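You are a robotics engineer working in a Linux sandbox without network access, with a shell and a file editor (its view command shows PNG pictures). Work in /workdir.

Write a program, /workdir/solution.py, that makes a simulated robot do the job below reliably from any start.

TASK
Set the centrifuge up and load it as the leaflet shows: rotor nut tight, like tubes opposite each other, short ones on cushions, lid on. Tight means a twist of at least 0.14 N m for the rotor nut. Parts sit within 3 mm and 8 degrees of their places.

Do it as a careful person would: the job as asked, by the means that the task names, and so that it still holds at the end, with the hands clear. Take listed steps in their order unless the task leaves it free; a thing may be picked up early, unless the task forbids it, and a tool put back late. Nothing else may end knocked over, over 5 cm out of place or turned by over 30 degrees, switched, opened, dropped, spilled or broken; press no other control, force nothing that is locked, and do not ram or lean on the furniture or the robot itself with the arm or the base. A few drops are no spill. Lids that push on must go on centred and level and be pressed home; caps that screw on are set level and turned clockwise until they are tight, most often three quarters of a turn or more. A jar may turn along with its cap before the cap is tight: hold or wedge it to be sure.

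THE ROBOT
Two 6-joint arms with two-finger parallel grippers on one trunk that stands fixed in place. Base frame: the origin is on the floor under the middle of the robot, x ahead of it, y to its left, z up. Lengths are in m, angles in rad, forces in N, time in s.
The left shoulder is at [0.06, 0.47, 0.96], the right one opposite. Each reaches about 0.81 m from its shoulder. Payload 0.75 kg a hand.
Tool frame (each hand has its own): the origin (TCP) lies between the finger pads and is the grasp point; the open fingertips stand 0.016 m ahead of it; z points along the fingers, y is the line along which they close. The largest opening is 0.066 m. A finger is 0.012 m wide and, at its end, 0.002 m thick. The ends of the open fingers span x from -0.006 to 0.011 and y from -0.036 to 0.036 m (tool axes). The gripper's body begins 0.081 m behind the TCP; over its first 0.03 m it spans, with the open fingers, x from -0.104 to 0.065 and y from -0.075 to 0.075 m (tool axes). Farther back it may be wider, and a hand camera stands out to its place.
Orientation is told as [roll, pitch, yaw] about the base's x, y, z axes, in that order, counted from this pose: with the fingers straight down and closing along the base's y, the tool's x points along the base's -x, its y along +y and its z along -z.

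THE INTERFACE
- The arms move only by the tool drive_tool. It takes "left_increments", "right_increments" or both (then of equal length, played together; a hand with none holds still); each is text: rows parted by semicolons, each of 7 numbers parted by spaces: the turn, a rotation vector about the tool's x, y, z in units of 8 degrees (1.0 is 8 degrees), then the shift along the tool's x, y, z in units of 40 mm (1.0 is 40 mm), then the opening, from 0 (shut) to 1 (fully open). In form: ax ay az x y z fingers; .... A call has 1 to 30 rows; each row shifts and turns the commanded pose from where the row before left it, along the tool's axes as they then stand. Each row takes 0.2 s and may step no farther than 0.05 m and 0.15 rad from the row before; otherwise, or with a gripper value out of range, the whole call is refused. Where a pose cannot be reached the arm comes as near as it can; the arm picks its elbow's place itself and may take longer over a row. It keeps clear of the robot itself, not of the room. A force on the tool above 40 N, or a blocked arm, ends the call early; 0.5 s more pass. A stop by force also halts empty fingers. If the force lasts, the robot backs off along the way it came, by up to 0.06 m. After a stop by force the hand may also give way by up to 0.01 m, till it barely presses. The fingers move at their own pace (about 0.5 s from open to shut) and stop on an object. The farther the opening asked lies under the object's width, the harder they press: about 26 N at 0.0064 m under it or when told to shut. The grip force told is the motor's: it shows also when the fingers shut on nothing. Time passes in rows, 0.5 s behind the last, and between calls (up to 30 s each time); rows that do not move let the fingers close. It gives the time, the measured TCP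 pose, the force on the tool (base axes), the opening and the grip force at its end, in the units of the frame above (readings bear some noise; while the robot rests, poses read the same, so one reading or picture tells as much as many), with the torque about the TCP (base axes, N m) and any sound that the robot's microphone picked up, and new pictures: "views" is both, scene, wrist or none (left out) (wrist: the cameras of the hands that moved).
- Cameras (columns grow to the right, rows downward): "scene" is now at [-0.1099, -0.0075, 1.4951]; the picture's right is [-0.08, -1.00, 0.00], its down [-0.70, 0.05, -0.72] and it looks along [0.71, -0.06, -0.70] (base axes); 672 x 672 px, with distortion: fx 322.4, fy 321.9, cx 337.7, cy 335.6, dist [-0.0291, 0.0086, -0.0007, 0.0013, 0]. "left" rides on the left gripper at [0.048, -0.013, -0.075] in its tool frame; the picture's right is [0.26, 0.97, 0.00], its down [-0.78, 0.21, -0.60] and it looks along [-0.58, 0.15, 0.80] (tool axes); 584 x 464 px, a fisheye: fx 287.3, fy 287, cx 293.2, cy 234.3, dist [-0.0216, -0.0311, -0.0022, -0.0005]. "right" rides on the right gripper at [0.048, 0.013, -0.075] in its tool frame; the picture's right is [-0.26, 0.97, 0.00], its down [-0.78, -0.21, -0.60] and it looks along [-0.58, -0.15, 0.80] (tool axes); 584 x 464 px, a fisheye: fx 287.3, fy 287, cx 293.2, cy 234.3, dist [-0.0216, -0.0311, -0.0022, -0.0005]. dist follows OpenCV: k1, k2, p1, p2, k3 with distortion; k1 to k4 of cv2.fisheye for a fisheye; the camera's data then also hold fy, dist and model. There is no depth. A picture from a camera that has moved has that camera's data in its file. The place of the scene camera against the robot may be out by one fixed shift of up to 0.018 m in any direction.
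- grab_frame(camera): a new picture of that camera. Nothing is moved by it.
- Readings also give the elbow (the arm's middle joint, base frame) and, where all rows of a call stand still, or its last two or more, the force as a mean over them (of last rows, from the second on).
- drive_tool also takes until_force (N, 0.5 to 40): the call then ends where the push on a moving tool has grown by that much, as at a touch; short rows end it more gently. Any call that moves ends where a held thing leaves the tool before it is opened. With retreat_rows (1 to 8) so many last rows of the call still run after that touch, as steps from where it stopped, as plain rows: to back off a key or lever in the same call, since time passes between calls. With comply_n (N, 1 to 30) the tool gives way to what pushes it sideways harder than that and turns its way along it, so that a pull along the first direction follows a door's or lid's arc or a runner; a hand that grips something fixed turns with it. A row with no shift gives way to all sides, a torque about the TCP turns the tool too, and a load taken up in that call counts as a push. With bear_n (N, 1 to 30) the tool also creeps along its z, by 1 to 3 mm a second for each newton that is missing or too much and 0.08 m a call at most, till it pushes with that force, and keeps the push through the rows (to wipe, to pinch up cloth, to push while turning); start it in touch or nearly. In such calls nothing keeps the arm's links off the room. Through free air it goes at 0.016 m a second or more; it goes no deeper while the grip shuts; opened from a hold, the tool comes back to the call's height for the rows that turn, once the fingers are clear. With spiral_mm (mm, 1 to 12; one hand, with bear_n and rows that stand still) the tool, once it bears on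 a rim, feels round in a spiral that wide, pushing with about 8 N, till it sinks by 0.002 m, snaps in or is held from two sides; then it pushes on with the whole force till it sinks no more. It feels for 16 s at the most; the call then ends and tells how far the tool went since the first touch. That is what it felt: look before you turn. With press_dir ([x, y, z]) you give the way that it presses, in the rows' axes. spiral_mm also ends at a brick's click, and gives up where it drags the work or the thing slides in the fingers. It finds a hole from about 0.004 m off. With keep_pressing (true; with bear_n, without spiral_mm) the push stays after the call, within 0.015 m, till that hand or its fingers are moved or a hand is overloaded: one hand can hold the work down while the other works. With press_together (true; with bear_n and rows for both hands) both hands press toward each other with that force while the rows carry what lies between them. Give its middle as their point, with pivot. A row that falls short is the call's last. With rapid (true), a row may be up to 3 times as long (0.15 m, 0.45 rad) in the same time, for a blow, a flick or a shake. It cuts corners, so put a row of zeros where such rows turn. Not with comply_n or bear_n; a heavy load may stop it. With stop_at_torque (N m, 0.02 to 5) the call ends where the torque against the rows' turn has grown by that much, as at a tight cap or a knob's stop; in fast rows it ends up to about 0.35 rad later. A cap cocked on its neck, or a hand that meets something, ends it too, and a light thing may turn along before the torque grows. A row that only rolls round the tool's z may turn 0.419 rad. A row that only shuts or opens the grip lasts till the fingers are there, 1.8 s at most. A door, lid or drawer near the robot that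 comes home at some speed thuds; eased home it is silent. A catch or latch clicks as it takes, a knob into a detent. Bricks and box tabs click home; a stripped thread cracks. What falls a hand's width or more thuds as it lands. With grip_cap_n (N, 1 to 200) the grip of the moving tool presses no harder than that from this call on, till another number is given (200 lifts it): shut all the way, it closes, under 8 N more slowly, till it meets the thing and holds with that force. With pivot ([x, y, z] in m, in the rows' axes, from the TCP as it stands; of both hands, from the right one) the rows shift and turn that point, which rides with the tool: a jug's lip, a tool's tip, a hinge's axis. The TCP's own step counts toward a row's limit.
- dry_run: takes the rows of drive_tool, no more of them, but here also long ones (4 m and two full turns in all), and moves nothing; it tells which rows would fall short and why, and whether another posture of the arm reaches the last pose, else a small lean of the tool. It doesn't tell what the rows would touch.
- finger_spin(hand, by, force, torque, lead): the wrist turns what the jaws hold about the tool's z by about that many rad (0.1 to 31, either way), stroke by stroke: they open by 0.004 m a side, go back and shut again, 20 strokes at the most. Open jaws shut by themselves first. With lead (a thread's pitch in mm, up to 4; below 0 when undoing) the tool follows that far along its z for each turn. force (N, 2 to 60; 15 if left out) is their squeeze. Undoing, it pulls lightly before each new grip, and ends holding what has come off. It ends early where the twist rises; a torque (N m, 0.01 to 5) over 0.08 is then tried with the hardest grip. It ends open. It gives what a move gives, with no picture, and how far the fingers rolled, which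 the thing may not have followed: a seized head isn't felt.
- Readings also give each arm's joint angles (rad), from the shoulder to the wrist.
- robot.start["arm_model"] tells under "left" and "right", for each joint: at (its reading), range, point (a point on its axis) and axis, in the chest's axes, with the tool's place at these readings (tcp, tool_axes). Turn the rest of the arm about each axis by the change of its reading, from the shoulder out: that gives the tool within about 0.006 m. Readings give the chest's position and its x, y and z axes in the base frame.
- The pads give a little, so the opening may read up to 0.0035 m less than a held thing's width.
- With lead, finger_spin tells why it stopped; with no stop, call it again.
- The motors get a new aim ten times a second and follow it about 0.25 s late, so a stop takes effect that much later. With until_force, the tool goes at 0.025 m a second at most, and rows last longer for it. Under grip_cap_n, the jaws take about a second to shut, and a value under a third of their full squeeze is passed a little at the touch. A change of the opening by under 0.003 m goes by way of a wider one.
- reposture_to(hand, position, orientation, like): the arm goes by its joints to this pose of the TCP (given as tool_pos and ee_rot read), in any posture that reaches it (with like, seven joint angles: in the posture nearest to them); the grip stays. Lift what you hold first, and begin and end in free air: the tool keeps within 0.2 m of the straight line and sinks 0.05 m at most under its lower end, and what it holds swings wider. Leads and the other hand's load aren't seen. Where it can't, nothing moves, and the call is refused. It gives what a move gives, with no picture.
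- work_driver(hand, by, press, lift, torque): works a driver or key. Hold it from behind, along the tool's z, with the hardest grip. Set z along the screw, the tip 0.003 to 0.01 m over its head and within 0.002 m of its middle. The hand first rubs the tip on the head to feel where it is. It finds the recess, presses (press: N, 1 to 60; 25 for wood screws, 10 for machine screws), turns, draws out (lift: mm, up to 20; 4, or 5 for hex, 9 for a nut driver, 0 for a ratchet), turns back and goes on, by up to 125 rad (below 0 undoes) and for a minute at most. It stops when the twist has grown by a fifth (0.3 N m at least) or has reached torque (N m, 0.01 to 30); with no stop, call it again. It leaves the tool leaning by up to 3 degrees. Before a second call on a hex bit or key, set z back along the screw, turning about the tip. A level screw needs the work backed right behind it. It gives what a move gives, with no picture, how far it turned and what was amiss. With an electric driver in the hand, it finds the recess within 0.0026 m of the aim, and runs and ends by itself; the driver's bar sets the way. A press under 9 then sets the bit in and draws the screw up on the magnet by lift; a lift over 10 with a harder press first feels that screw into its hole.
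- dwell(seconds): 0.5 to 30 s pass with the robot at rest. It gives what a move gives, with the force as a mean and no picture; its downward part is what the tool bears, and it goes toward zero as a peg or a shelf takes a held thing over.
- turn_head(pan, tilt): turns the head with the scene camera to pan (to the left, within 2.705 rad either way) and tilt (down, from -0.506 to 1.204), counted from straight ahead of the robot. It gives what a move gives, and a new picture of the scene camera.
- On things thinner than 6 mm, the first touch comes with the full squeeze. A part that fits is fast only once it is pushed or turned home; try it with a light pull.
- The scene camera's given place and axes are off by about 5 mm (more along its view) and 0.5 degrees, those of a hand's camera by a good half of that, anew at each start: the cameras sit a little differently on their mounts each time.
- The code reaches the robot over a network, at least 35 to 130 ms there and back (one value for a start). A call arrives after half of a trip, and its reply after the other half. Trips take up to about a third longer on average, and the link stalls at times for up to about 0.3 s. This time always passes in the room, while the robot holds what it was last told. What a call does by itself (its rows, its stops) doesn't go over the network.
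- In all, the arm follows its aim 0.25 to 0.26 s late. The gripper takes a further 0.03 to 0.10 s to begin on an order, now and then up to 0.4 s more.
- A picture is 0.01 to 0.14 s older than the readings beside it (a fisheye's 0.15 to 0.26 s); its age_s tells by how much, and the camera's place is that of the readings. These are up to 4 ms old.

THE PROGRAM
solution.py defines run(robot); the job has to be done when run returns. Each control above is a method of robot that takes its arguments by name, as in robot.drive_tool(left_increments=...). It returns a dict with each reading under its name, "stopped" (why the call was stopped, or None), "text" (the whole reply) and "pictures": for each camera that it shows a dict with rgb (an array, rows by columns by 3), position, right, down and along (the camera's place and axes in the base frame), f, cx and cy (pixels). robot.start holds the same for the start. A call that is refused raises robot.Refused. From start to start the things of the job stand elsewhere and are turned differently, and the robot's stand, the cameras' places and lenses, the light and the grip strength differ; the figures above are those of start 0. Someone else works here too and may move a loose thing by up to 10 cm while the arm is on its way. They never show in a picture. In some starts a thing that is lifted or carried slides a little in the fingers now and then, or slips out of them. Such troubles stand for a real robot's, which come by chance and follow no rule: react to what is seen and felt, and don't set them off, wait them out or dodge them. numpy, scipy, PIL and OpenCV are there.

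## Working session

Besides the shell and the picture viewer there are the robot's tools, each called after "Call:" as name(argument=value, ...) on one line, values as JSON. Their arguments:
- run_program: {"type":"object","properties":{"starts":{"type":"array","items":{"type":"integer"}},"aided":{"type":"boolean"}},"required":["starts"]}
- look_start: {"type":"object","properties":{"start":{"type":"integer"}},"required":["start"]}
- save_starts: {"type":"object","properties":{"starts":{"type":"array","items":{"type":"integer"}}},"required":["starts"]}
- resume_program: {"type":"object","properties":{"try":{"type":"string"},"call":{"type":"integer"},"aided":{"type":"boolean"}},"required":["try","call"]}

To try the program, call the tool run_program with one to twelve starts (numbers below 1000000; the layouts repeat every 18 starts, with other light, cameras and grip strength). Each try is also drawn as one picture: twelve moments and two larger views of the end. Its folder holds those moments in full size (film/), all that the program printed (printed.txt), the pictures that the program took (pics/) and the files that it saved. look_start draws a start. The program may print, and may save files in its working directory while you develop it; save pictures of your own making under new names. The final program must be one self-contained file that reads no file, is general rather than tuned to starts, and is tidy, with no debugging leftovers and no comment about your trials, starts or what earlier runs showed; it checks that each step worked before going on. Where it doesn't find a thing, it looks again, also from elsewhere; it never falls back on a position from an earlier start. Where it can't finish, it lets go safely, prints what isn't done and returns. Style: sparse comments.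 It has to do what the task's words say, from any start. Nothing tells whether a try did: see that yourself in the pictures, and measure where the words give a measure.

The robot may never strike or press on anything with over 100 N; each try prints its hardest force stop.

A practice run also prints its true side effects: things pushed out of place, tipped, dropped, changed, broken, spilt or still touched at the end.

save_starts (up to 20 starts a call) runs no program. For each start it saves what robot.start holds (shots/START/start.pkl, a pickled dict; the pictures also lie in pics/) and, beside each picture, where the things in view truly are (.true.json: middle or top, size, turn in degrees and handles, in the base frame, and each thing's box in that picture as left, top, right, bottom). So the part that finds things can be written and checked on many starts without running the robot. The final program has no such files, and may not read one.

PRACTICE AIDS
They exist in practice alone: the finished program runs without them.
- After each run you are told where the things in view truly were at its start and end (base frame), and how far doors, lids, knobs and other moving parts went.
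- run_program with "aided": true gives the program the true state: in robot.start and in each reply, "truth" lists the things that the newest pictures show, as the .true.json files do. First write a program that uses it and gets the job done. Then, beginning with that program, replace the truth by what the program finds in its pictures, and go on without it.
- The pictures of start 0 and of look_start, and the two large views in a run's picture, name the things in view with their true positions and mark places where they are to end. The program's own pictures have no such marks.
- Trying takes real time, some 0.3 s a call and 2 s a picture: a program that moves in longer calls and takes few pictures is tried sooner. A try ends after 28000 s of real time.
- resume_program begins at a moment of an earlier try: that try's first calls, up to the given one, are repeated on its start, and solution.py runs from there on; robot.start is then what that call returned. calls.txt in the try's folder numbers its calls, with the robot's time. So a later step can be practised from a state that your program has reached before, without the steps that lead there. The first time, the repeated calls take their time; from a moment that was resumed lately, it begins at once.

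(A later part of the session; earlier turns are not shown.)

```bash
cd /workdir; cat src/p6_plan.py
```

```text
# ---------------------------------------------------------------- choosing grips, ways and viewpoints

TILTS, TURNS = steps(130 * DEG, 5 * DEG), np.arange(24) * 15 * DEG
EASY, HOPELESS = 5, 45
GAPE, CARRY_HEIGHT = 0.010, TABLE + 0.14
TIPPING = np.arange(15) * 10 * DEG


class Seat:
    """A part's place on a host. Heights count up its axis: the rims that it passes on its way in, where it is let go,
    and how far in it must have got by then. Seated, it is out of sight up to sunk."""

    def __init__(self, kind, host, local, rims, release, enough, sunk=0.0, gape=0.008):
        self.kind, self.host, self.local, self.part = kind, host, local, None
        self.rims, self.release, self.enough, self.sunk, self.gape = rims, release, enough, sunk, gape

    def pose(self, height=0.0):
        return self.host.T @ self.local @ move(0, 0, height)

    def offset(self, part):
        return pos(inv(self.pose()) @ part.T)

    def catches(self, part):
        """Whether a part that falls from where it is may land in the seat. A cushion could not be seen there."""
        x, y, height = self.offset(part)
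        return np.hypot(x, y) < 0.02 and height < self.rims[0] + (0.004 if self.kind is CUSHION else 0.1)

    def showing(self, height):
        def outline(eye):
            E = self.kind.outline(eye)
            E[:, 6:] *= self.kind is not CUSHION
            return E[E[:, 2] + height > self.sunk - MM] if self.sunk else E
        return outline


class Stopover(Seat):
    """A place to stand a part on for a while."""

    def __init__(self, kind, point):
        super().__init__(kind, Part(None, move(point)), np.eye(4), (0.0,), -0.007, 0.006, gape=0.022)

    def catches(self, part):
        return False


class Bed(Stopover):
    """A place to lay a fallen part down on, turned so that it can be taken by its top."""


def first(option):
    return option[0]


def raised(T, floor):
    """Tool poses, lifted a little where the fingertips would touch a surface."""
    tips = carry(T, finger_hulls(0.02)[0][:4])[..., 2].min(-1)
    return move(0, 0, np.clip(floor + 2 * MM - tips, 0, 4 * MM)) @ T


def grips(kind):
    """The tool in a part's frame, for all tilts about the line of the pads and all turns round the part."""
    return raised(move(0, 0, kind.grip_height) @ rz(TURNS) @ ry(np.pi - TILTS[:, None]) @ move(-PAD), 0)


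def awkward(kind):
    """A cost for each tilt of the grip: the hand's camera should see a slim part a little from the side."""
    tilts = TILTS[:, None] / DEG - 22 * kind.lies
    return np.minimum((tilts / 45) ** 2, 2.9) + (tilts < -6 - 6 * kind.lies)


def strain(q, care=1.0):
    """The cost of a posture. With more care it shuns the stretched arm, which steers badly."""
    nearness, spare_reach = np.minimum(q - LOW, HIGH - q), 2 * FORE * (1 - np.cos((q[..., 2] - CRANK) / 2))
    cost = (3 * np.exp(-np.maximum(nearness, 0) / 0.08).sum(-1) + care * np.exp(-spare_reach / 0.009)
            + 0.1 * abs(q[..., 3]) + 0.05 * abs(q[..., 5]))
    return np.where(nearness.min(-1) > 0, cost, np.inf)


def standoff(T):
    """The pose from which the camera sees a grip's place from clear above everything."""
    back = T @ move(0, 0, -0.1 / np.maximum(-axis(T)[..., 2], 0.6))
    return move(0, 0, np.maximum(0.02, CARRY_HEIGHT + 0.02 - back[..., 2, 3])) @ back


class Planner:
    def __init__(self, bench):
        self.bench, self.failed, self.barred = bench, [], lambda points: np.zeros(len(points), bool)

    def crowding(self, arm, poses, opening, without):
        """Grows from 0 to 10 as the hand's margin to its surroundings is used up."""
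        P = hand_points(arm.side, opening)
        margin = 3 * MM + 0.08 * np.minimum(0.0165 - P[:, 2], 0.12)
        W = carry(poses, P)
        gap = np.minimum(self.bench.gap(W, without, 0.013), W[..., 2] - TABLE + 2 * MM)
        return 10 * np.maximum(1 - gap / margin, 0).max(-1) ** 2

    def cost(self, arm, stages, opening, without=(), extra=0.0, care=1.0):
        cost = np.max([strain(arm.joints(T), care) for T in stages], 0) + extra
        for T in stages:
            hopeful = cost < HOPELESS
            if hopeful.any():
                cost[hopeful] += self.crowding(arm, T[hopeful], opening, without)
        return cost

    def grasps(self, part):
        T = part.T @ grips(part.kind)
        return raised(T, self.bench.floor(part.middle())) if part.lying() else T

    def pick_costs(self, arm, part, without=()):
        T = self.grasps(part)
        extra = (0.3 * strain(arm.joints(move(0, 0, 0.06) @ T)) + np.where(axis(T)[..., 2] < -0.2, 0, np.inf)
                 + 30 * np.maximum(abs(T[..., 2, 1]) - abs(axis(part.T)[2]) * 0.2, 0) ** 2)
        for view in (move(0, 0, 0.028) @ T, standoff(T)):
            extra += 5 * self.bench.shaded(part.middle(), pos(view @ arm.mount))
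        extra += 1000 * np.maximum(0.012 - self.bench.off_wall(carry(standoff(T), np.vstack(hand_hulls(arm.side, 0)[-5:]))).min(-1), 0)
        for failed in self.failed:
            extra += 3 * np.exp(-(norm(pos(T @ arm.mount) - pos(failed @ arm.mount)) / 0.04) ** 2)
        if part.kind is ROTOR:
            extra[:, abs(wrap(TURNS + 90 * DEG, 60 * DEG)) > DEG] = np.inf
        return self.cost(arm, [T], part.kind.opening, [part, *without], extra)

    def hold_costs(self, arm, seat, holds, without):
        stages = [seat.pose(height) @ holds for height in (max(seat.release, 0), seat.rims[0] + 0.02)]
        upturned = np.where(axis(stages[0])[..., 2] < -0.2, 0, np.inf)
        return self.cost(arm, stages, 2 * seat.kind.grip_radius + seat.gape, without, upturned, 10)

    def put_costs(self, arm, seat, without):
        """What each grip will cost at a seat, where the part may be turned about its axis."""
        if isinstance(seat, Bed):
            return awkward(seat.kind) * 0.1
        period = 4 if seat.kind is ROTOR else 1
        cost = self.hold_costs(arm, seat, grips(seat.kind), without).reshape(len(TILTS), -1, period).min(1)
        return np.tile(cost, len(TURNS) // period) + awkward(seat.kind)

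    def grip(self, arm, part, seat, inertia=0.05):
        """The cost and the tool pose of the best grip that takes a part to a seat."""
        T = self.grasps(part)
        cost = self.pick_costs(arm, part) + self.put_costs(arm, seat, [part])
        best = np.unravel_index(np.argmin(cost + inertia * abs(arm.joints(T) - arm.q).sum(-1)), cost.shape)
        return cost[best], T[best]

    def spin(self, arm, seat):
        """The cost and the turn about its axis with which the held part is best put in its seat."""
        spins = rz(TURNS[::4] if seat.kind is ROTOR else TURNS)
        cost = self.hold_costs(arm, seat, spins @ inv(arm.hold), [arm.held])
        best = np.argmin(cost + 0.05 * abs(arm.joints(seat.pose() @ spins @ inv(arm.hold)) - arm.q).sum(-1))
        return cost[best], spins[best]

    def stopovers(self, part, deck=True):
        """Free places on the table, on the trays and on the corners of the centrifuge."""
        bench, M = self.bench, self.bench.machine.T
        front = max(tray[0, 3] for tray in bench.trays) - TRAY_HALF[0]
        width = 0.52 if part.kind.radius < 0.02 else 0.6
        P = pos(grid(0, 0, 0, front + np.arange(0.01, 0.37, 0.02), M[1, 3] + steps(width, 0.02), 0))
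        P = P[(abs(P[:, 1] - M[1, 3]) > np.where(P[:, 0] > M[0, 3], 0.25, 0.17)) & (norm(P - part.middle() * [1, 1, 0]) > 0.13)]
        P = P[~self.barred(P)]
        P[:, 2] = bench.floor(P)
        points = []
        for side in (P[:, 1] > M[1, 3], P[:, 1] < M[1, 3]):
            room = (bench.gap(P + 0.008 * UP, [part], part.kind.radius + 0.06) - 0.03 * norm(P - [0.42, M[1, 3], TABLE])) * side
            for _ in range(6):
                if room.max() > part.kind.radius:
                    points.append(P[room.argmax()])
                    room[norm(P - points[-1]) < 0.08] = 0
        if deck and part.kind.radius < 0.02:
            corners = carry(M, [[x, y, DECK] for x in (-0.094, 0.094) for y in (-0.094, 0.094)])
            points += list(corners[bench.gap(corners + 0.022 * UP, [part]) > 0.02])
        return [Stopover(part.kind, point) for point in points]

    def relay(self, arms, part, onward=None, deck=True):
        """The cost, arm, part and place of the best move to somewhere from which a part is handier."""
        picks, options = {arm: self.pick_costs(arm, part) for arm in arms}, [(np.inf, None, part, None)]
        for place in self.stopovers(part, deck):
            there = Part(part.kind, place.pose())
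            for arm in (a for a in arms if picks[a].min() < min(options, key=first)[0]):
                now = (picks[arm] + self.put_costs(arm, place, [part])).min()
                if now < min(options, key=first)[0]:
                    later = min((self.pick_costs(a, there, [part]) + (onward[a] if onward else awkward(part.kind))).min() for a in arms)
                    options.append((max(now, later) + 0.2 * min(now, later), arm, part, place))
        return min(options, key=first)

    def clearing(self, arms, part):
        """The best move of a neighbour that is in the way of taking a part."""
        near = [p for p in self.bench.parts if not p.seated and p is not part and norm(p.middle() - part.middle()) < 0.16]
        tables = {arm: self.pick_costs(arm, part, near) + awkward(part.kind) + 0.02 * np.minimum(self.pick_costs(arm, part), 99) for arm in arms}
        arm = min(arms, key=lambda a: tables[a].min())
        T = self.grasps(part).reshape(-1, 4, 4)[tables[arm].argmin()]
        hand = carry(T, hand_points(arm.side, part.kind.opening))
        _, blocker = min([(p.kind.gap(carry(inv(p.T), hand)).min(), p) for p in near] + [(0.01, None)], key=first)
        if blocker is None:
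            return np.inf, None, part, None
        cost, *rest = self.relay(arms, blocker, deck=False)
        return max(cost, tables[arm].min()), *rest

    def turning(self, arms, part):
        """The best move that takes a fallen part from above and lays it down handier."""
        cost, arm = min(((self.pick_costs(arm, part).min(), arm) for arm in arms), key=first)
        points = [pos(place.pose()) for place in self.stopovers(part, False)]
        if not points:
            return np.inf, None, part, None
        room = self.bench.gap(np.array(points) + 0.008 * UP, [part], 0.07)
        return cost, arm, part, Bed(part.kind, points[np.argmin(0.1 * norm(points - SHOULDER[arm.side]) - room)])

    def face(self, arms, cushion):
        """Either end of a fallen cushion may count as its top."""
        ends = [cushion.T, cushion.T @ move(0, 0, CUSHION.length) @ rx(np.pi)]
        costs = [min((self.pick_costs(arm, Part(CUSHION, T), [cushion]) + awkward(CUSHION))[abs(TILTS) < 1.1].min() for arm in arms) for T in ends]
        cushion.T = ends[np.argmin(costs)]

    def tables(self, arms, seats):
        """The loose parts for some seats, the cost by part, seat and arm, and the cost of each grip at the seats."""
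        parts = [p for p in self.bench.parts if not p.seated and any(p.kind is seat.kind for seat in seats)]
        for cushion in (p for p in parts if p.kind is CUSHION and p.lying()):
            self.face(arms, cushion)
        picks = {(arm, part): self.pick_costs(arm, part) for arm in arms for part in parts}
        puts = {(arm, seat): self.put_costs(arm, seat, parts) for arm in arms for seat in seats}
        return parts, np.array([[[(picks[arm, part] + puts[arm, seat]).min() if part.kind is seat.kind else np.inf
                                  for arm in arms] for seat in seats] for part in parts]), puts

    def easiest_pair(self, arms, seats):
        """Which two opposite seats are filled most easily."""
        _, costs, puts = self.tables(arms, seats)
        relayed = np.array([min(puts[arm, seat].min() for arm in arms) for seat in seats]) + 3
        costs = np.minimum(costs.min(2), relayed) ** 2
        note('pairs', costs ** 0.5)  #D
        return int(np.argmin(np.minimum(costs[0, :3] + costs[-1, 3:], costs[-1, :3] + costs[0, 3:])))

    def next_moves(self, arms, seats):
        """The cost, arm, part and place of the easiest move that fills one of some seats, and of detours to it."""
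        parts, costs, puts = self.tables(arms, seats)
        match = [[part.kind is not seat.kind for seat in seats] for part in parts]
        pairs = zip(*linear_sum_assignment(np.minimum(costs.min(2), 15) + 100 * np.array(match)))
        i, j = min(((i, j) for i, j in pairs if not match[i][j]), key=lambda pair: costs[pair].min())
        if parts[i].tray is not None:
            return [(np.inf, None, parts[i], seats[j])]
        options = [(costs[i, j].min(), arms[costs[i, j].argmin()], parts[i], seats[j])]
        if options[0][0] > EASY:
            cost, *rest = self.relay(arms, parts[i], {arm: puts[arm, seats[j]] for arm in arms})
            options.append((cost + 3, *rest))
        if min(options, key=first)[0] > EASY + 3:
            cost, *rest = self.clearing(arms, parts[i])
            options.append((cost + 5, *rest))
            if parts[i].lying():
                cost, *rest = self.turning(arms, parts[i])
                options.append((cost + 9, *rest))
        note('options', parts[i].kind.name, pos(parts[i].T).round(3), [(round(o[0], 1), o[1] and o[1].side[0], o[2].kind.name, o[3] and pos(o[3].pose()).round(3).tolist()) for o in options])  #D
        return options

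    def choose(self, options):
        cost, arm, part, place = min(options, key=first)
        if cost > HOPELESS:
            self.bench.forget(options[0][2])
            raise Trouble('no hand can get at the %s' % options[0][2].kind.name)
        return arm, part, place

    def access(self, arms, part, shift):
        """What it costs to take a part, with the centrifuge shifted and nothing else in the way."""
        bench, worse = copy.copy(self.bench), Part(part.kind, move(2 * MM, 0, -MM) @ part.T)
        bench.machine, bench.parts = Part(None, move(shift) @ bench.machine.T), []
        return max(EASY - 1, min((Planner(bench).pick_costs(arm, worse) + awkward(part.kind)).min() for arm in arms))

    def shut_in(self, arms, part, shift):
        """Whether the centrifuge, after a shift, has a part behind it that is hard to take."""
        x, y, _ = part.middle() - pos(self.bench.machine.T) - shift
        return x > 0.05 and abs(y) < 0.25 and not self.bench.aboard(part) and self.access(arms, part, shift) > EASY + 1

    def room_needed(self, arms):
        """The shift of the centrifuge that lets a hand get at the parts behind it."""
        bench, M, stay = self.bench, self.bench.machine.T, np.zeros(3)
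        parts = [p for p in bench.parts if self.shut_in(arms, p, stay)]
        others = np.array([p.middle() for p in bench.parts if not bench.aboard(p)])
        rims = np.vstack([carry(tray, tray_outline(UP)[:, :3]) for tray in bench.trays])
        most = max(0, carry(M, BODY_CORNERS[:4])[:, 0].mean() + OVERHANG - TABLE_EDGE)
        options = [(sum(self.access(arms, p, stay) for p in parts), stay)]
        for aside, forth in itertools.product((0, -0.028, 0.028), np.unique(np.minimum([0.02, 0.038, 0.055, 0.07, 0.085, 0.1], most))):
            shift = np.array([-forth, aside, 0])
            effort = 50 * norm(shift) + bool(aside) + (forth > most - 5 * MM) + 6 * len(bench.all(ROTOR, True))
            to_parts, to_trays = (machine_gap(carry(inv(move(shift) @ M), P)).min() for P in (others, rims))
            if effort + (EASY - 1) * len(parts) < min(options, key=first)[0] and to_parts > 0.02 and (to_trays > 0.01 or not aside):
                options.append((effort + sum(self.access(arms, p, shift) for p in parts), shift))
        note('room', [p.kind.name[:4] for p in parts], round(most / MM), ' '.join('%.0f,%.0f:%.1f' % (*s[:2] / MM, c) for c, s in options), '->', min(options, key=first)[1] / MM)  #D
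        return min(options, key=first)[1]

    def with_tray(self, i, tray):
        """A planner for the table with one tray elsewhere or gone, and without the loose parts."""
        bench = copy.copy(self.bench)
        bench.parts = [p for p in bench.parts if p.seated]
        bench.trays = bench.trays[:i] + [tray] * (tray is not None) + bench.trays[i + 1:]
        return Planner(bench)

    def dragging(self, arm, i, goal):
        """The best grip, in a tray's frame, by which to drag it to a pose."""
        holds = (HOLDERS[:, None, None] @ grips(HOLDER)[abs(TILTS) < 0.7]).reshape(-1, 4, 4)
        cost = sum(self.with_tray(i, T).cost(arm, [T @ holds], HOLDER.opening) for T in (self.bench.trays[i], goal))
        T = self.bench.trays[i] @ holds
        return holds[np.argmin(cost + strain(arm.joints(standoff(T))) + 3 * axis(T)[:, 2] + 5 * abs(holds[:, 1, 3]))]

    def tipping(self, arm, i, tray, outward):
        """The cost and the grip, in a tray's frame, with which it is best tipped over."""
        holds = (HOLDERS[0 if outward > 0 else -1] @ grips(HOLDER)).reshape(-1, 4, 4)
        stages = tipped(tray, outward, TIPPING)[:, None] @ holds
        jumps = np.where(abs(np.diff(arm.joints(stages), axis=0)).max((0, 2)) < 0.7, 0, np.inf)
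        cost = self.with_tray(i, tray).cost(arm, stages[:1], HOLDER.opening, extra=jumps + strain(arm.joints(standoff(stages[0]))))
        cost = self.with_tray(i, None).cost(arm, stages[1:], 2 * HOLDER.grip_radius, extra=cost)
        return cost.min(), holds[cost.argmin()]

    def apart(self, arm, q, other, other_q):
        """The gap between two arms for each of the first one's postures, against all of the other's."""
        def cloud(a, joints):
            hand = carry(a.pose(joints), hand_points(a.side, a.opening)[::7])
            return np.concatenate([hand, a.forearm(joints)], 1), np.repeat([0.01, 0.045], [hand.shape[1], 7])

        (P, r), (Q, s) = cloud(arm, np.atleast_2d(q)), cloud(other, np.atleast_2d(other_q))
        return np.array([(cdist(points, Q.reshape(-1, 3)) - r[:, None] - np.tile(s, len(Q))).min() for points in P])

    def headroom(self, arm, q):
        P = hand_points(arm.side, max(arm.opening, arm.grip * STROKE))[::2]
        if arm.held:
            P = np.vstack([P, carry(arm.hold, np.vstack(arm.held.kind.hulls))])
        W = carry(arm.pose(q), P)
        return np.minimum(self.bench.gap(W, [arm.held]), W[..., 2] - TABLE - 0.09).min(-1)

    def way(self, arm, goal):
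        """Joint angles from here to a goal, arching as high as needed to clear everything."""
        s = np.linspace(0, 1, int(abs(goal - arm.q).max() / 0.06) + 4)[:, None]
        options = []
        for rise in (0, 0.08, 0.16, 0.28, 0.45):
            path = arm.q + s * (goal - arm.q) - rise * np.sqrt(4 * s * (1 - s)) * np.eye(6)[1]
            room = self.headroom(arm, path)
            options.append((room[1:-1].min(), path[1:]))
            if options[-1][0] >= min(0.025, room[0] - MM, room[-1] - MM):
                break
        return max(options, key=first)[1]

    def viewpoints(self, arm, target, distance):
        """Postures that show a point from clear above the table, and how steeply each looks down."""
        toward = target - SHOULDER[arm.side]
        turn, tilt, roll = np.array(list(itertools.product(steps(0.6, 0.3), np.arange(-0.45, 1.3, 0.15), steps(2.6, 0.65)))).T
        R = aim(np.arctan2(toward[1], toward[0]) + turn, tilt) @ rz(roll)
        C = R @ arm.mount @ rx(0.12)
        q = arm.joints(move(target - pos(C) - distance * axis(C)) @ R)
        good = (slack(q) > 0.05) & (axis(C)[:, 2] < -0.5)
        P = carry(arm.pose(q[good]), hand_points(arm.side, STROKE)[::5])
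        good[good] = ((P[..., 2].min(1) > CARRY_HEIGHT) & (self.bench.gap(P).min(1) > 0.029)
                      & (abs(P[..., 1]).max(1) < max(0.58, abs(target[1]) + 0.08)))
        return q[good], -axis(C)[good, 2]
```

```bash
cd /workdir; cat src/p5_bench.py src/p7_see.py
```

```text
# ---------------------------------------------------------------- what stands on the table

def likeness(view, kind, T):
    """How well the best blob of a picture fits a part in a pose, and that blob."""
    middle = carry(T, kind.middle)
    blobs = view.blobs(kind.hue)
    if not blobs or view.at(view.blind, view.project(middle)):
        return 0.0, None
    expected = Blob(view.project(carry(T, kind.patch)))
    size = np.linalg.norm(expected.axes)
    leeway = view.f[0] * (0.012 + 0.005 / norm(middle - pos(view.T))) + 0.15 * size
    misfits = [(norm(b.middle - expected.middle) / leeway) ** 2
               + (np.linalg.norm(b.axes - expected.axes) / (0.16 * size + 0.5)) ** 2 for b in blobs]
    return np.exp(-min(misfits)) * min(1, size / 8), blobs[int(np.argmin(misfits))]


class Bench:
    def __init__(self):
        self.machine, self.leaflet, self.trays, self.parts = Part(None, None), None, [], []
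        self.missed = []

    def all(self, kind, seated=False):
        return [p for p in self.parts if p.kind is kind and p.seated == seated]

    def lacks(self, kind):
        return sum(p.kind is kind for p in self.parts) < kind.count

    def floor(self, points):
        """The height of the surface under points."""
        height = np.zeros(np.shape(points)[:-1])
        for tray in self.trays:
            height[(abs(carry(inv(tray), points)[..., :2]) < TRAY_HALF).all(-1)] = TRAY_FLOOR
        P = carry(inv(self.machine.T), points)[..., :2]
        height[(abs(P - BODY_MIDDLE) < BODY_HALF).all(-1)] = DECK
        height[norm(P) < BOWL] = SHAFT_TOP if self.all(ROTOR, True) else BOWL_FLOOR
        return TABLE + height

    def off_wall(self, points):
        """How far points are from the wall along the right end of the table."""
        return points[..., 1] - self.machine.T[1, 3] + HALF_TABLE

    def gap(self, points, without=(), limit=0.03):
        """How far points are from everything but the table top, up to a limit."""
        P = np.reshape(points, (-1, 3))
        gap = np.minimum(np.minimum(box_gap(P[:, 0] - 0.17, P[:, 2] - 0.9), self.off_wall(P)), limit)
        if self.leaflet is not None:
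            gap = np.minimum(gap, leaflet_gap(carry(inv(self.leaflet), P)))
        low = np.flatnonzero(P[:, 2] < TABLE + 0.165 + limit)
        solids = ([(self.machine.T, 0.24, machine_gap)] + [(tray, 0.2, tray_gap) for tray in self.trays]
                  + [(p.T, np.hypot(p.kind.radius, p.kind.length), p.kind.gap) for p in self.parts if p not in without])
        P = P[low]
        squares = (P ** 2).sum(1)
        for T, reach, solid in solids:
            near = squares - 2 * P @ pos(T) + pos(T) @ pos(T) < (reach + limit) ** 2
            if near.any():
                gap[low[near]] = np.minimum(gap[low[near]], solid(carry(inv(T), P[near])))
        return gap.reshape(np.shape(points)[:-1])

    def casing(self, eye):
        """What shows of the centrifuge itself."""
        return deck_outline(eye) if self.all(ROTOR, True) else machine_outline(eye)

    def rotor_showing(self, eye):
        E, T = rotor_outline(eye), inv(self.machine.T) @ self.all(ROTOR, True)[0].T
        return E[seen_through(placed(T, E), carry(T, eye), RECESS - 2 * MM, DECK)]

    def landmark(self, eye):
        """The outline that the seats are found by: the centrifuge's, then that of its rim and its rotor."""
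        for rotor in self.all(ROTOR, True):
            T = inv(self.machine.T) @ rotor.T
            return np.vstack([rim_outline(eye), placed(T, self.rotor_showing(carry(inv(T), eye)))])
        return machine_outline(eye)

    def rotor_turn(self):
        return heading(inv(self.machine.T) @ self.all(ROTOR, True)[0].T)

    def turn_rotor(self, by):
        """The rotor turns freely on the spindle and takes its load along."""
        M, rotor = self.machine.T, self.all(ROTOR, True)[0]
        rotor.T = M @ move(0, 0, ROTOR_FOOT) @ rz(self.rotor_turn() + by)
        for part in (p for p in self.parts if p.seated and p.kind.lies):
            part.T = M @ rz(by) @ inv(M) @ part.T

    def in_sight(self, view, part):
        return (not view.at(view.blind, view.project(part.middle()))
                and self.gap(np.linspace(part.middle(), pos(view.T), 60), [part]).min() > 0)

    def shaded(self, point, eyes):
        """Whether the centrifuge's casing hides a point on the table from each of some places."""
        share = np.clip((TABLE + DECK - point[2]) / np.maximum(eyes[..., 2:] - point[2], MM), 0, 1)
        crossing = carry(inv(self.machine.T), point + share * (eyes - point))[..., :2]
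        return (abs(crossing - BODY_MIDDLE) < BODY_HALF).all(-1) & (self.floor(point) < TABLE + TRAY_RIM)

    def unhidden(self, view, part):
        """A picture without the places where other things stand in front of a part."""
        def away(thing):
            return norm(thing.middle() - pos(view.T))

        hulls = [hull for p in self.parts if p is not part and p.kind.radius < 0.05 and away(p) < away(part) for hull in p.hulls()]
        if machine_gap(carry(inv(self.machine.T), np.linspace(pos(part.T), pos(view.T), 40))).min() < 0 and not self.aboard(part):
            hulls.append(carry(self.machine.T, BODY_CORNERS))
        if part.kind is CUSHION:
            hulls += [hull for tray in self.trays for hull in carry(tray @ HOLDERS, hoop(CUP, HOLDER_TOP, 12, ANY)[:, :3])]
        return view.without(hulls)

    def aboard(self, part):
        return self.floor(part.middle()) > TABLE + TRAY_RIM

    def forget(self, part):
        self.parts.remove(part)
        self.missed.append(part)

    def in_the_open(self, point, eye, room):
        gaps = self.gap(point + np.linspace(0, 0.04, 9)[:, None] * unit(eye - point), self.all(ROTOR, True))
        return gaps[0] > room and gaps.min() > -2 * MM

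    def guesses(self, view, blob, kind):
        """Poses in which a part could rest so as to show as a blob."""
        rests = [(kind.middle[2], [np.eye(4)])]
        if kind.lies:
            rests.append((kind.radius, rz(np.arange(12 if kind.length > 0.03 else 6) * 30 * DEG) @ ry(np.pi / 2)))
        for (height, turns), floor in itertools.product(rests, (0, TRAY_FLOOR, BOWL_FLOOR, SHAFT_TOP, DECK)):
            P = view.on_level(blob.middle, TABLE + floor + height)
            size = blob.area * (norm(P - pos(view.T)) / view.f[0]) ** 2 / (np.ptp(kind.patch[:, 0]) * np.ptp(kind.patch, axis=0)[1:])
            if (size.max() > 0.4 and size.min() < 2 and abs(self.floor(P) - TABLE - floor) < MM and TABLE_EDGE < P[0] < 0.85
                    and self.in_the_open(P, pos(view.T), min(kind.grip_radius, height) / 2)):
                for R in turns:
                    T = move(P) @ R @ move(-kind.middle)
                    yield move(P - view.on_level(Blob(view.project(carry(T, kind.patch))).middle, P[2])) @ T

    def find(self, views, kind, least):
        """Adds the parts of a kind that the pictures show and that are not yet known."""
        known = [(view, *likeness(view, p.kind, p.T)) for view in views for p in self.parts if p.kind.hue == kind.hue]
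        used, options = {b for view, score, blob in known if score > 0.1 for b in view.within(blob, kind.hue)}, []
        for view in views:
            for blob in view.blobs(kind.hue):
                guesses = [] if blob in used else [(likeness(view, kind, T)[0], T) for T in self.guesses(view, blob, kind)]
                guesses.sort(key=lambda guess: -guess[0] * (1 + axis(guess[1])[2]))
                options += [(T, [likeness(v, kind, T) for v in views]) for score, T in guesses[:3] if score > 0.25]
        fallen = 0.75 if any(p.kind is kind for p in self.missed) else 0.45
        while options:
            scores = [sum(s for s, blob in marks if blob not in used) * (1 if axis(T)[2] > 0.5 else fallen) for T, marks in options]
            T, marks = options.pop(int(np.argmax(scores)))
            if max(scores) < least * (1 if self.lacks(kind) else 1 + 0.1 * len(views)):
                break
            part = Part(kind, T)
            seen = [(v, blob) for v, (s, blob) in zip(views, marks) if s > 0.1 and blob not in used]
            used |= {b for view, blob in seen for b in view.within(blob, kind.hue)}
            matched = self.refine(sorted((v for v, _ in seen), key=lambda v: norm(pos(v.T) - pos(T)))[:3], part, 6 * MM)
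            part.score = max(scores), matched  #D
            misled = sum(p.kind is kind and norm(p.middle() - part.middle()) < 0.012 for p in self.missed)
            if matched > (0.55 if kind is CUSHION and part.lying() else 0.3) and misled < 3 and self.gap(part.middle(), self.all(ROTOR, True)) > 2 * MM:
                self.parts.append(part)
                note('found', kind.name, len(views), six(part.T), np.round(part.score, 2))  #D

    def refine(self, views, part, reach):
        """Fits a resting part to pictures, a fallen one either way round. Returns the share of its outline that was matched."""
        kind, about, shifts = part.kind, move(part.middle()), steps(reach, max(reach / 6, 1.5 * MM))
        sway = 5 if kind is ROTOR else 0 if kind in TUBES or part.lying() else 1.5

        def fitted(T):
            T = search(views, part.outline, T, grid(0, 0, steps(0.52 * (kind is ROTOR), 0.08), shifts, shifts, 0), about)
            return fit(views, part.outline, T, spread([sway, sway, 10], [5, 5, 1.5]), move(carry(T, kind.middle)))

        if part.lying():
            ends = about @ rz(np.arange(1 if kind is CUSHION else 2) * np.pi) @ inv(about) @ part.T
            starts = [search(views, kind.outline, T, grid(0, 0, steps(1.5, 0.1), shifts[::2], shifts[::2], 0), about) for T in ends]
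        else:
            starts = [about @ move(-kind.middle) if kind is not ROTOR and axis(part.T)[2] > np.cos(8 * DEG) else part.T]
        part.T, matched = max(map(fitted, starts), key=lambda result: result[1])
        if len(views) == 1 and kind.radius < 0.05:
            self.ground(part, pos(views[0].T))
        return matched

    def ground(self, part, eye):
        """One picture tells the distance badly: slides a part along the line of sight onto the surface under it."""
        middle, kind = part.middle(), part.kind
        drop = middle[2] - self.floor(middle) - (kind.radius if part.lying() else kind.middle[2])
        if abs(drop) < 0.012 and not self.aboard(part):
            part.T = move(np.clip(drop, -5 * MM, 5 * MM) * (middle - eye) / max(eye[2] - middle[2], 0.05)) @ part.T


# ---------------------------------------------------------------- moving about and looking

def neutral(view, machine):
    """The camera's colour cast, from the grey bowl."""
    colour = np.median(view.at(view.rgb, view.project(carry(machine, hoop(0.06, BOWL_FLOOR, 60, ANY)[:, :3]))), 0)
    return colour / colour.mean()


def spot_machine(view, near, reach, swing):
    """The centrifuge's pose by its recess and its label, searched for round a pose."""
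    shifts = grid(0, 0, 0, *(steps(r, 5 * MM if r > 0.15 else 4 * MM) for r in reach), 0)
    T = search([view], lambda eye: hoop(RECESS, DECK, 60, DARK), near, shifts)
    return search([view], label_outline, T, grid(0, 0, steps(swing, 0.03), 0, 0, 0))


class Station:
    def __init__(self, robot):
        self.robot, self.bench = robot, Bench()
        self.planner, self.arms = Planner(self.bench), [Arm(robot, side) for side in SHOULDER]
        self.arms[0].twin, self.arms[1].twin = self.arms[::-1]
        self.scene_white, self.scene_fix, self.watcher, self.origin = 1.0, np.eye(4), None, None

    def home(self, arm):
        return arm.joints(move(SHOULDER[arm.side] + [0.22, 0, 0.09]) @ aim(0, 0))

    def nearest(self, point):
        return min(self.arms, key=lambda arm: norm(point - SHOULDER[arm.side]))

    def travel(self, arm, goal, opening=None):
        twin = arm.twin
        for _ in range(2):
            path = self.planner.way(arm, np.clip(goal, LOW, HIGH))
            if self.planner.apart(arm, path[::2], twin, twin.q).min() < 0.04:
                twin.follow(self.planner.way(twin, self.home(twin)))
                self.watcher = None
            if opening is not None:
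                arm.grip = opening / STROKE
            if not arm.follow(path, 0.7 if arm.held else 1.1):
                return
            self.lift(arm)
        raise Trouble('the %s arm was stopped on its way' % arm.side)

    def lift(self, arm, first_step=0.01 * UP):
        T = move(first_step) @ arm.pose()
        lowest = carry(T @ arm.hold, np.vstack(arm.held.kind.hulls))[:, 2].min() if arm.held else T[2, 3] - 0.03
        arm.glide(T, move(0, 0, max(0.005, CARRY_HEIGHT - lowest)) @ T)

    def park(self, arm):
        if abs(arm.q - self.home(arm)).max() > 0.1:
            self.travel(arm, self.home(arm))

    def overview(self):
        view = View(self.robot.grab_frame(camera='scene')['pictures']['scene'], self.scene_white)
        view.T = self.scene_fix @ view.T
        return view.without([hull for arm in self.arms for hull in arm.hulls()])

    def wake(self):
        for arm in self.arms:
            arm.reposture(self.home(arm))
            arm.find_mount()

    def find_machine(self):
        for pan, tilt in ((0, 0.85), (0.3, 0.8), (-0.3, 0.8)):
            picture = self.robot.turn_head(pan=pan, tilt=tilt)['pictures']['scene']
            view = View(picture)
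            T = spot_machine(view, move(0.45, 0, TABLE), (0.2, 0.4), np.pi)
            T, matched = fit([view], machine_outline, T, spread([0, 0, 5], [20, 20, 0]), spans=(4, 3, 2, 2))
            if matched > 0.6:
                self.bench.machine.T, self.scene_white = T, neutral(view, T)
                return View(picture, self.scene_white)
        raise Trouble('the centrifuge was not found')

    def find_furniture(self, view):
        bench, y = self.bench, self.bench.machine.T[1, 3]
        shifts = steps(0.08, 8 * MM), steps(0.13, 8 * MM), 0
        bench.leaflet = search([view], leaflet_outline, move(0.77, y, TABLE), grid(0, 0, steps(0.28, 0.04), *shifts))
        turns = np.concatenate([steps(0.2, 0.04), steps(0.2, 0.04) + np.pi])
        bench.trays = [search([view], tray_outline, move(0.45, y + side, TABLE), grid(0, 0, turns, *shifts))
                       for side in (0.33, -0.33)]

    def calibrate(self):
        """Fits the arms' errors and the centrifuge's place to all sightings of it."""
        machine = self.bench.machine

        def residuals(x):
            M, found = move(x[0], x[1], TABLE) @ rz(x[2]), [(x[:2] - pos(machine.T)[:2]) / 0.02]
            for arm, errors in zip(self.arms, x[3:].reshape(2, -1)):
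                found.append(errors / ERROR_SPREAD)
                if arm.sightings:
                    q, camera = map(np.array, zip(*arm.sightings))
                    miss = untwist(inv(M @ camera) @ true_pose(arm.side, q, errors) @ arm.mount)
                    found.append((miss / spread(0.25, 1)).ravel())
            return np.concatenate(found)

        x = np.concatenate([pos(machine.T)[:2], [heading(machine.T)], *(arm.errors for arm in self.arms)])
        x = least_squares(residuals, x, loss='soft_l1', f_scale=2, x_scale=0.01, max_nfev=12).x
        machine.T = move(x[0], x[1], TABLE) @ rz(x[2])
        for arm, errors in zip(self.arms, x[3:].reshape(2, -1)):
            arm.errors = errors

    def get_bearings(self, arm):
        """Looks at the centrifuge from postures far apart, to learn what the arm's readings miss."""
        views, visited, machine = [], [], self.bench.machine
        for _ in range(10):
            q, steep = self.planner.viewpoints(arm, pos(machine.T) + 0.08 * UP, 0.24 if arm.sightings else 0.31)
            novelty = cdist(q * [3, 3, 2, 1, 1.5, 0.6], np.array(visited) * [3, 3, 2, 1, 1.5, 0.6]).min(1) if visited else -strain(q)
            visited.append(q[np.argmax(novelty - 0.4 * strain(q) - 0.05 * abs(q - arm.q).sum(1) + np.minimum(steep, 0.75) * 4)])
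            self.travel(arm, visited[-1])
            view, reach = arm.look(), 0.17 if len(arm.sightings) < 2 else 0.05
            turns = steps(reach, 0.014)
            T = search([view], machine_outline, machine.T, grid(turns, turns, steps(0.7 * reach, 0.03), 0, 0, steps(reach / 8, 0.02)), view.T)
            T, matched = fit([view], machine_outline, T, spread(4, 20), view.T, (12, 8, 6, 4, 3, 2, 2), machine.T)
            note('bearing', arm.side, round(matched, 2), len(view.outline(machine_outline, T)), six(inv(view.T) @ T @ inv(machine.T) @ view.T))  #D
            if matched > 0.85 and len(view.outline(machine_outline, T)) > 120:
                if not arm.sightings:
                    arm.white = neutral(view, T)
                else:
                    views.append((view, inv(T) @ view.T))
                arm.sightings.append((arm.q, inv(T) @ view.T))
                self.calibrate()
            if len(arm.sightings) >= 6:
                return views
        raise Trouble('the %s hand camera could not make out the centrifuge' % arm.side)

    def look_at(self, arm, target, distance, shun=()):
        q, steep = self.planner.viewpoints(arm, target, distance)
        if not len(q):
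            return []
        cost = 4 * (1 - steep) + 0.3 * strain(q) + 0.1 * abs(q - arm.q).sum(1)
        for view in shun:
            cost += 2 * np.exp(-(norm(pos(arm.pose(q) @ arm.mount) - pos(view.T)) / 0.1) ** 2)
        arm.fix = np.eye(4)
        self.travel(arm, q[cost.argmin()], None if arm.held else STROKE)
        return [arm.look()]

    def sweep(self, arm, shun=()):
        y, places = self.bench.machine.T[1, 3], ((0.64, 0.08), (0.65, 0.28), (0.62, 0.48), (0.38, 0.48), (0.38, 0.27))
        return [view for x, side in places
                for view in self.look_at(arm, np.array([x, y - MIRROR[arm.side] * side, TABLE]), 0.32, shun)]

    def survey(self):
        self.wake()
        scene = self.find_machine()
        self.find_furniture(scene)
        told, views, sightings = self.bench.machine.T, [], []
        for arm in self.arms:
            sightings += self.get_bearings(arm)
            self.park(self.arms[0])
        self.origin, self.scene_fix = pos(self.bench.machine.T), self.bench.machine.T @ inv(told)
        scene.T, self.bench.leaflet = self.scene_fix @ scene.T, self.scene_fix @ self.bench.leaflet
        for view, camera in sightings:
            view.T = self.bench.machine.T @ camera
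        for arm in self.arms[::-1]:
            views += self.sweep(arm)
            self.park(arm)
        for i, tray in enumerate(self.scene_fix @ np.array(self.bench.trays)):
            near = [view for view in views if norm(pos(view.T) - pos(tray)) < 0.42]
            self.bench.trays[i] = fit(near, tray_outline, tray, spread([0, 0, 3], [10, 10, 0]), spans=(10, 7, 5, 3))[0]
        for kind in KINDS:
            self.bench.find([scene, *views, *(view for view, _ in sightings)], kind, 0.6)
        note('machine', six(self.bench.machine.T), [(e.errors[18:] / MM).round(1) for e in self.arms])  #D

    def spot_tray(self, view, i, reach):
        """Finds a tray anew in a picture of its cups. Returns the share of its outline that was matched."""
        bench, shifts = self.bench, steps(reach, 4 * MM)
        view = view.without([hull for p in bench.parts if p.tray is None for hull in p.hulls()])
        cups = bench.trays[i] @ move(pos(HOLDERS).mean(0))
        T = search([view], tray_outline, bench.trays[i], grid(0, 0, steps(8 * reach, 0.03), shifts, shifts, 0), cups)
        T, matched = fit([view], tray_outline, T, spread([0.3, 0.3, 2], [4, 4, 1]), cups, (9, 6, 4, 3))
        note('  tray %.2f' % matched, six(inv(bench.trays[i]) @ T), six(T))  #D
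        show('tray', view, tray_outline, T)  #D
        if matched > 0.4:
            bench.trays[i] = T
        return matched

    def peer(self, i):
        """Looks down into a tray's cups: one that hides a cushion is much darker than the empty ones."""
        bench = self.bench
        free = [all(norm(pos(p.T) - cup) > 0.015 for p in bench.parts) for cup in pos(bench.trays[i] @ HOLDERS)]
        target = pos(bench.trays[i] @ HOLDERS).mean(0) + HOLDER_TOP * UP
        views = self.look_at(self.nearest(target), target, 0.25) if sum(free) > 3 else []
        for view in views:
            if self.spot_tray(view, i, 0.024) > 0.4:
                cups = bench.trays[i] @ HOLDERS[free] @ move(TRAY_FLOOR * UP)
                tops = view.project(carry(cups, hoop(0.004, CUSHION.length, 12, ANY)[:, :3]))
                grey = np.where(view.at(view.blind, tops).any(1), np.inf, view.at(view.rgb, tops).mean((1, 2)))
                note('  cups', grey)  #D
                if grey.min() < 0.64 * np.median(grey) < np.inf:
                    bench.parts.append(Part(CUSHION, cups[grey.argmin()], i))
        return views

    def hunt(self, kind):
        """Looks for missing parts, first round where one was last, then all over the table."""
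        bench, views = self.bench, []

        def searches():
            for last in [p.middle() for p in bench.missed if p.kind is kind][-1:] * 3:
                yield self.look_at(self.nearest(last), np.array([*last[:2], bench.floor(last)]), 0.3, views)
            for _ in range(2):
                for arm in self.arms:
                    yield self.sweep(arm, views) + self.look_at(arm, pos(bench.machine.T) + BOWL_FLOOR * UP, 0.3, views)
                    self.park(arm)
                    yield [self.overview()]
                for i in range(len(bench.trays) if kind is CUSHION else 0):
                    yield self.peer(i)
                bench.missed = []

        search_on = searches()
        while bench.lacks(kind):
            new = next(search_on, None)
            if new is None:
                raise Missing('the %s was not found' % kind.name)
            views += new
            if bench.lacks(kind):
                bench.find(views, kind, 0.5)

    def notice(self, view, wanted):
        """Brings the other loose parts up to date with a picture."""
        bench = self.bench
        for i, tray in enumerate(bench.trays):
            if wanted.kind.radius < 0.02 and norm(pos(tray @ HOLDERS) - wanted.middle()).min() < 0.1:
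                T, matched = fit([view.without([h for p in bench.parts for h in p.hulls()])], tray_outline, tray,
                                 spread([0, 0, 1], [4, 4, 0]), move(wanted.middle()), (9, 6, 4, 3))
                note('  tray %.2f' % matched, six(inv(tray) @ T))  #D
                show('tray', view, tray_outline, T)  #D
                bench.trays[i] = T if matched > 0.4 else tray
        for part in [p for p in bench.parts if not p.seated and p is not wanted]:
            if norm(part.middle() - pos(view.T)) > 0.3 or not bench.in_sight(view, part):
                continue
            patch = view.project(carry(part.T, part.kind.patch))
            if likeness(view, part.kind, part.T)[0] > 0.2 and part.kind.radius < 0.05:
                bench.refine([view], part, 3 * MM)
            elif not view.at(view.blind, patch).any():
                if view.at(view.mask(part.kind.hue, SHADES[-1]), 0.7 * patch + 0.3 * patch.mean(0)).mean() < 0.1:
                    note('gone', part.kind.name, six(part.T))  #D
                    bench.forget(part)
        for kind in KINDS:
            if bench.lacks(kind):
                bench.find([view], kind, 0.5)

    def uncluttered(self, view):
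        things = [p for p in self.bench.parts if p.kind not in (ROTOR, LID) and self.bench.aboard(p) or p.kind is ROTOR and not p.seated]
        return view.without([hull for p in things for hull in p.hulls()] + view.arm.twin.hulls())

    def anchor(self, view, shape):
        """Corrects a hand's pose by where its camera sees the centrifuge."""
        arm, M, clear = view.arm, self.bench.machine.T, self.uncluttered(view)
        T, matched = fit([clear], shape, M, spread(0.7, 3), view.T, (9, 6, 4, 3, 2, 2))
        if matched < 0.7:
            turns = steps(0.045, 0.015)
            T = search([clear], shape, M, grid(turns, turns, turns[1::2], 0, 0, steps(0.008, 0.008)), view.T)
            T, matched = fit([clear], shape, T, spread(1, 4), view.T, prior=M)
        note('  anchor', shape.__name__[:4], arm.side, round(matched, 2), len(clear.outline(shape, T)), six(inv(view.T) @ T @ inv(M) @ view.T))  #D
        if shape.__name__ == 'landmark': show('anchor', clear, shape, T)  #D
        if matched < 0.55 or len(clear.outline(shape, T)) < 40:
            return False
        arm.correct(M @ inv(T))
        view.T = M @ inv(T) @ view.T
        return True

    def track(self, rotor, views):
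        """Finds how the rotor is turned on its spindle."""
        bench, shifts = self.bench, steps(2 * MM, 2 * MM)
        for view in views:
            self.anchor(view, bench.casing)
        clear = [self.uncluttered(view) for view in views]
        T = search(clear, bench.rotor_showing, rotor.T, grid(0, 0, steps(30 * DEG, DEG), shifts, shifts, 0), sigma=spread(6, 2))
        T, matched = fit(clear, bench.rotor_showing, T, spread([0.5, 0.5, 5], 1.5), spans=(4, 3, 2, 2))
        note('  track %.2f' % matched, [len(v.outline(bench.rotor_showing, T)) for v in clear], six(inv(rotor.T) @ T), '%.1f' % (bench.rotor_turn() / DEG))  #D
        bench.turn_rotor(heading(inv(rotor.T) @ T) if matched > 0.4 else 0)

    def relocate(self, arm, near):
        """Finds the centrifuge anew once it has moved, and takes along what is in it."""
        bench, views = self.bench, []
        for reach in (0.03, 0.11, 0.11):
            views += self.look_at(arm, pos(near) + 0.08 * UP, 0.26 + reach / 2, views)
            for view in views[-1:]:
                view = view.without(arm.twin.hulls() + (arm.twin.held.hulls() if arm.twin.held else []))
                T = spot_machine(view, near, (reach, reach), 0.6)
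                T, matched = fit([view], bench.casing, T, spread([1, 1, 5], [10, 10, 3]), spans=(9, 6, 4, 3, 2, 2))
                note('relocate', round(matched, 2), six(inv(bench.machine.T) @ T))  #D
                if matched > 0.6:
                    shift = level(T) @ inv(bench.machine.T)
                    for part in [p for p in bench.parts if bench.aboard(p) and p is not arm.twin.held] + [bench.machine]:
                        part.T = shift @ part.T
                    return
        raise Trouble('the centrifuge was lost from sight')

    def watch(self, arm, busy):
        """Brings an idle arm to where its camera sees the other hand's work from the side, clear of its postures."""
        target, across = pos(self.bench.machine.T) + DECK * UP, arm.twin.pose(busy[-1])[:3, 1]
        q, steep = map(np.concatenate, zip(*(self.planner.viewpoints(arm, target, d) for d in (0.27, 0.32, 0.38, 0.45))))
        line_of_sight = target - pos(arm.pose(q) @ arm.mount)
        cost = (6 * abs(steep - 0.7) + 0.3 * strain(q) + 0.15 * abs(q - arm.q).sum(1) + 15 * norm(line_of_sight)
                + 8 * norm(pos(arm.pose(q)) - SHOULDER[arm.side]) - 3 * np.minimum(abs(unit(line_of_sight) @ across), 0.5))
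        q = q[np.argsort(cost)]
        busy = np.vstack([busy, self.planner.way(arm.twin, busy[0])[::3]])
        for goal in (goal for goal in q if self.planner.apart(arm, goal, arm.twin, busy)[0] > 0.055):
            if abs(goal - arm.q).max() > 0.15 or self.watcher is not arm:
                arm.fix = np.eye(4)
                self.travel(arm, goal, STROKE)
            self.watcher = arm
            return
        note('no watcher')  #D
        self.watcher = None
        self.park(arm)

    def sight(self, arm, own=None):
        """Pictures of the bowl from a working hand and from the watching one, each set right by the centrifuge."""
        views = [own or arm.look()] + ([arm.twin.look()] if self.watcher is arm.twin else [])
        for rotor in self.bench.all(ROTOR, True):
            self.track(rotor, views)
        return [view if view.arm is arm else view.without(arm.hulls()) for view in views if self.anchor(view, self.bench.landmark)]
```

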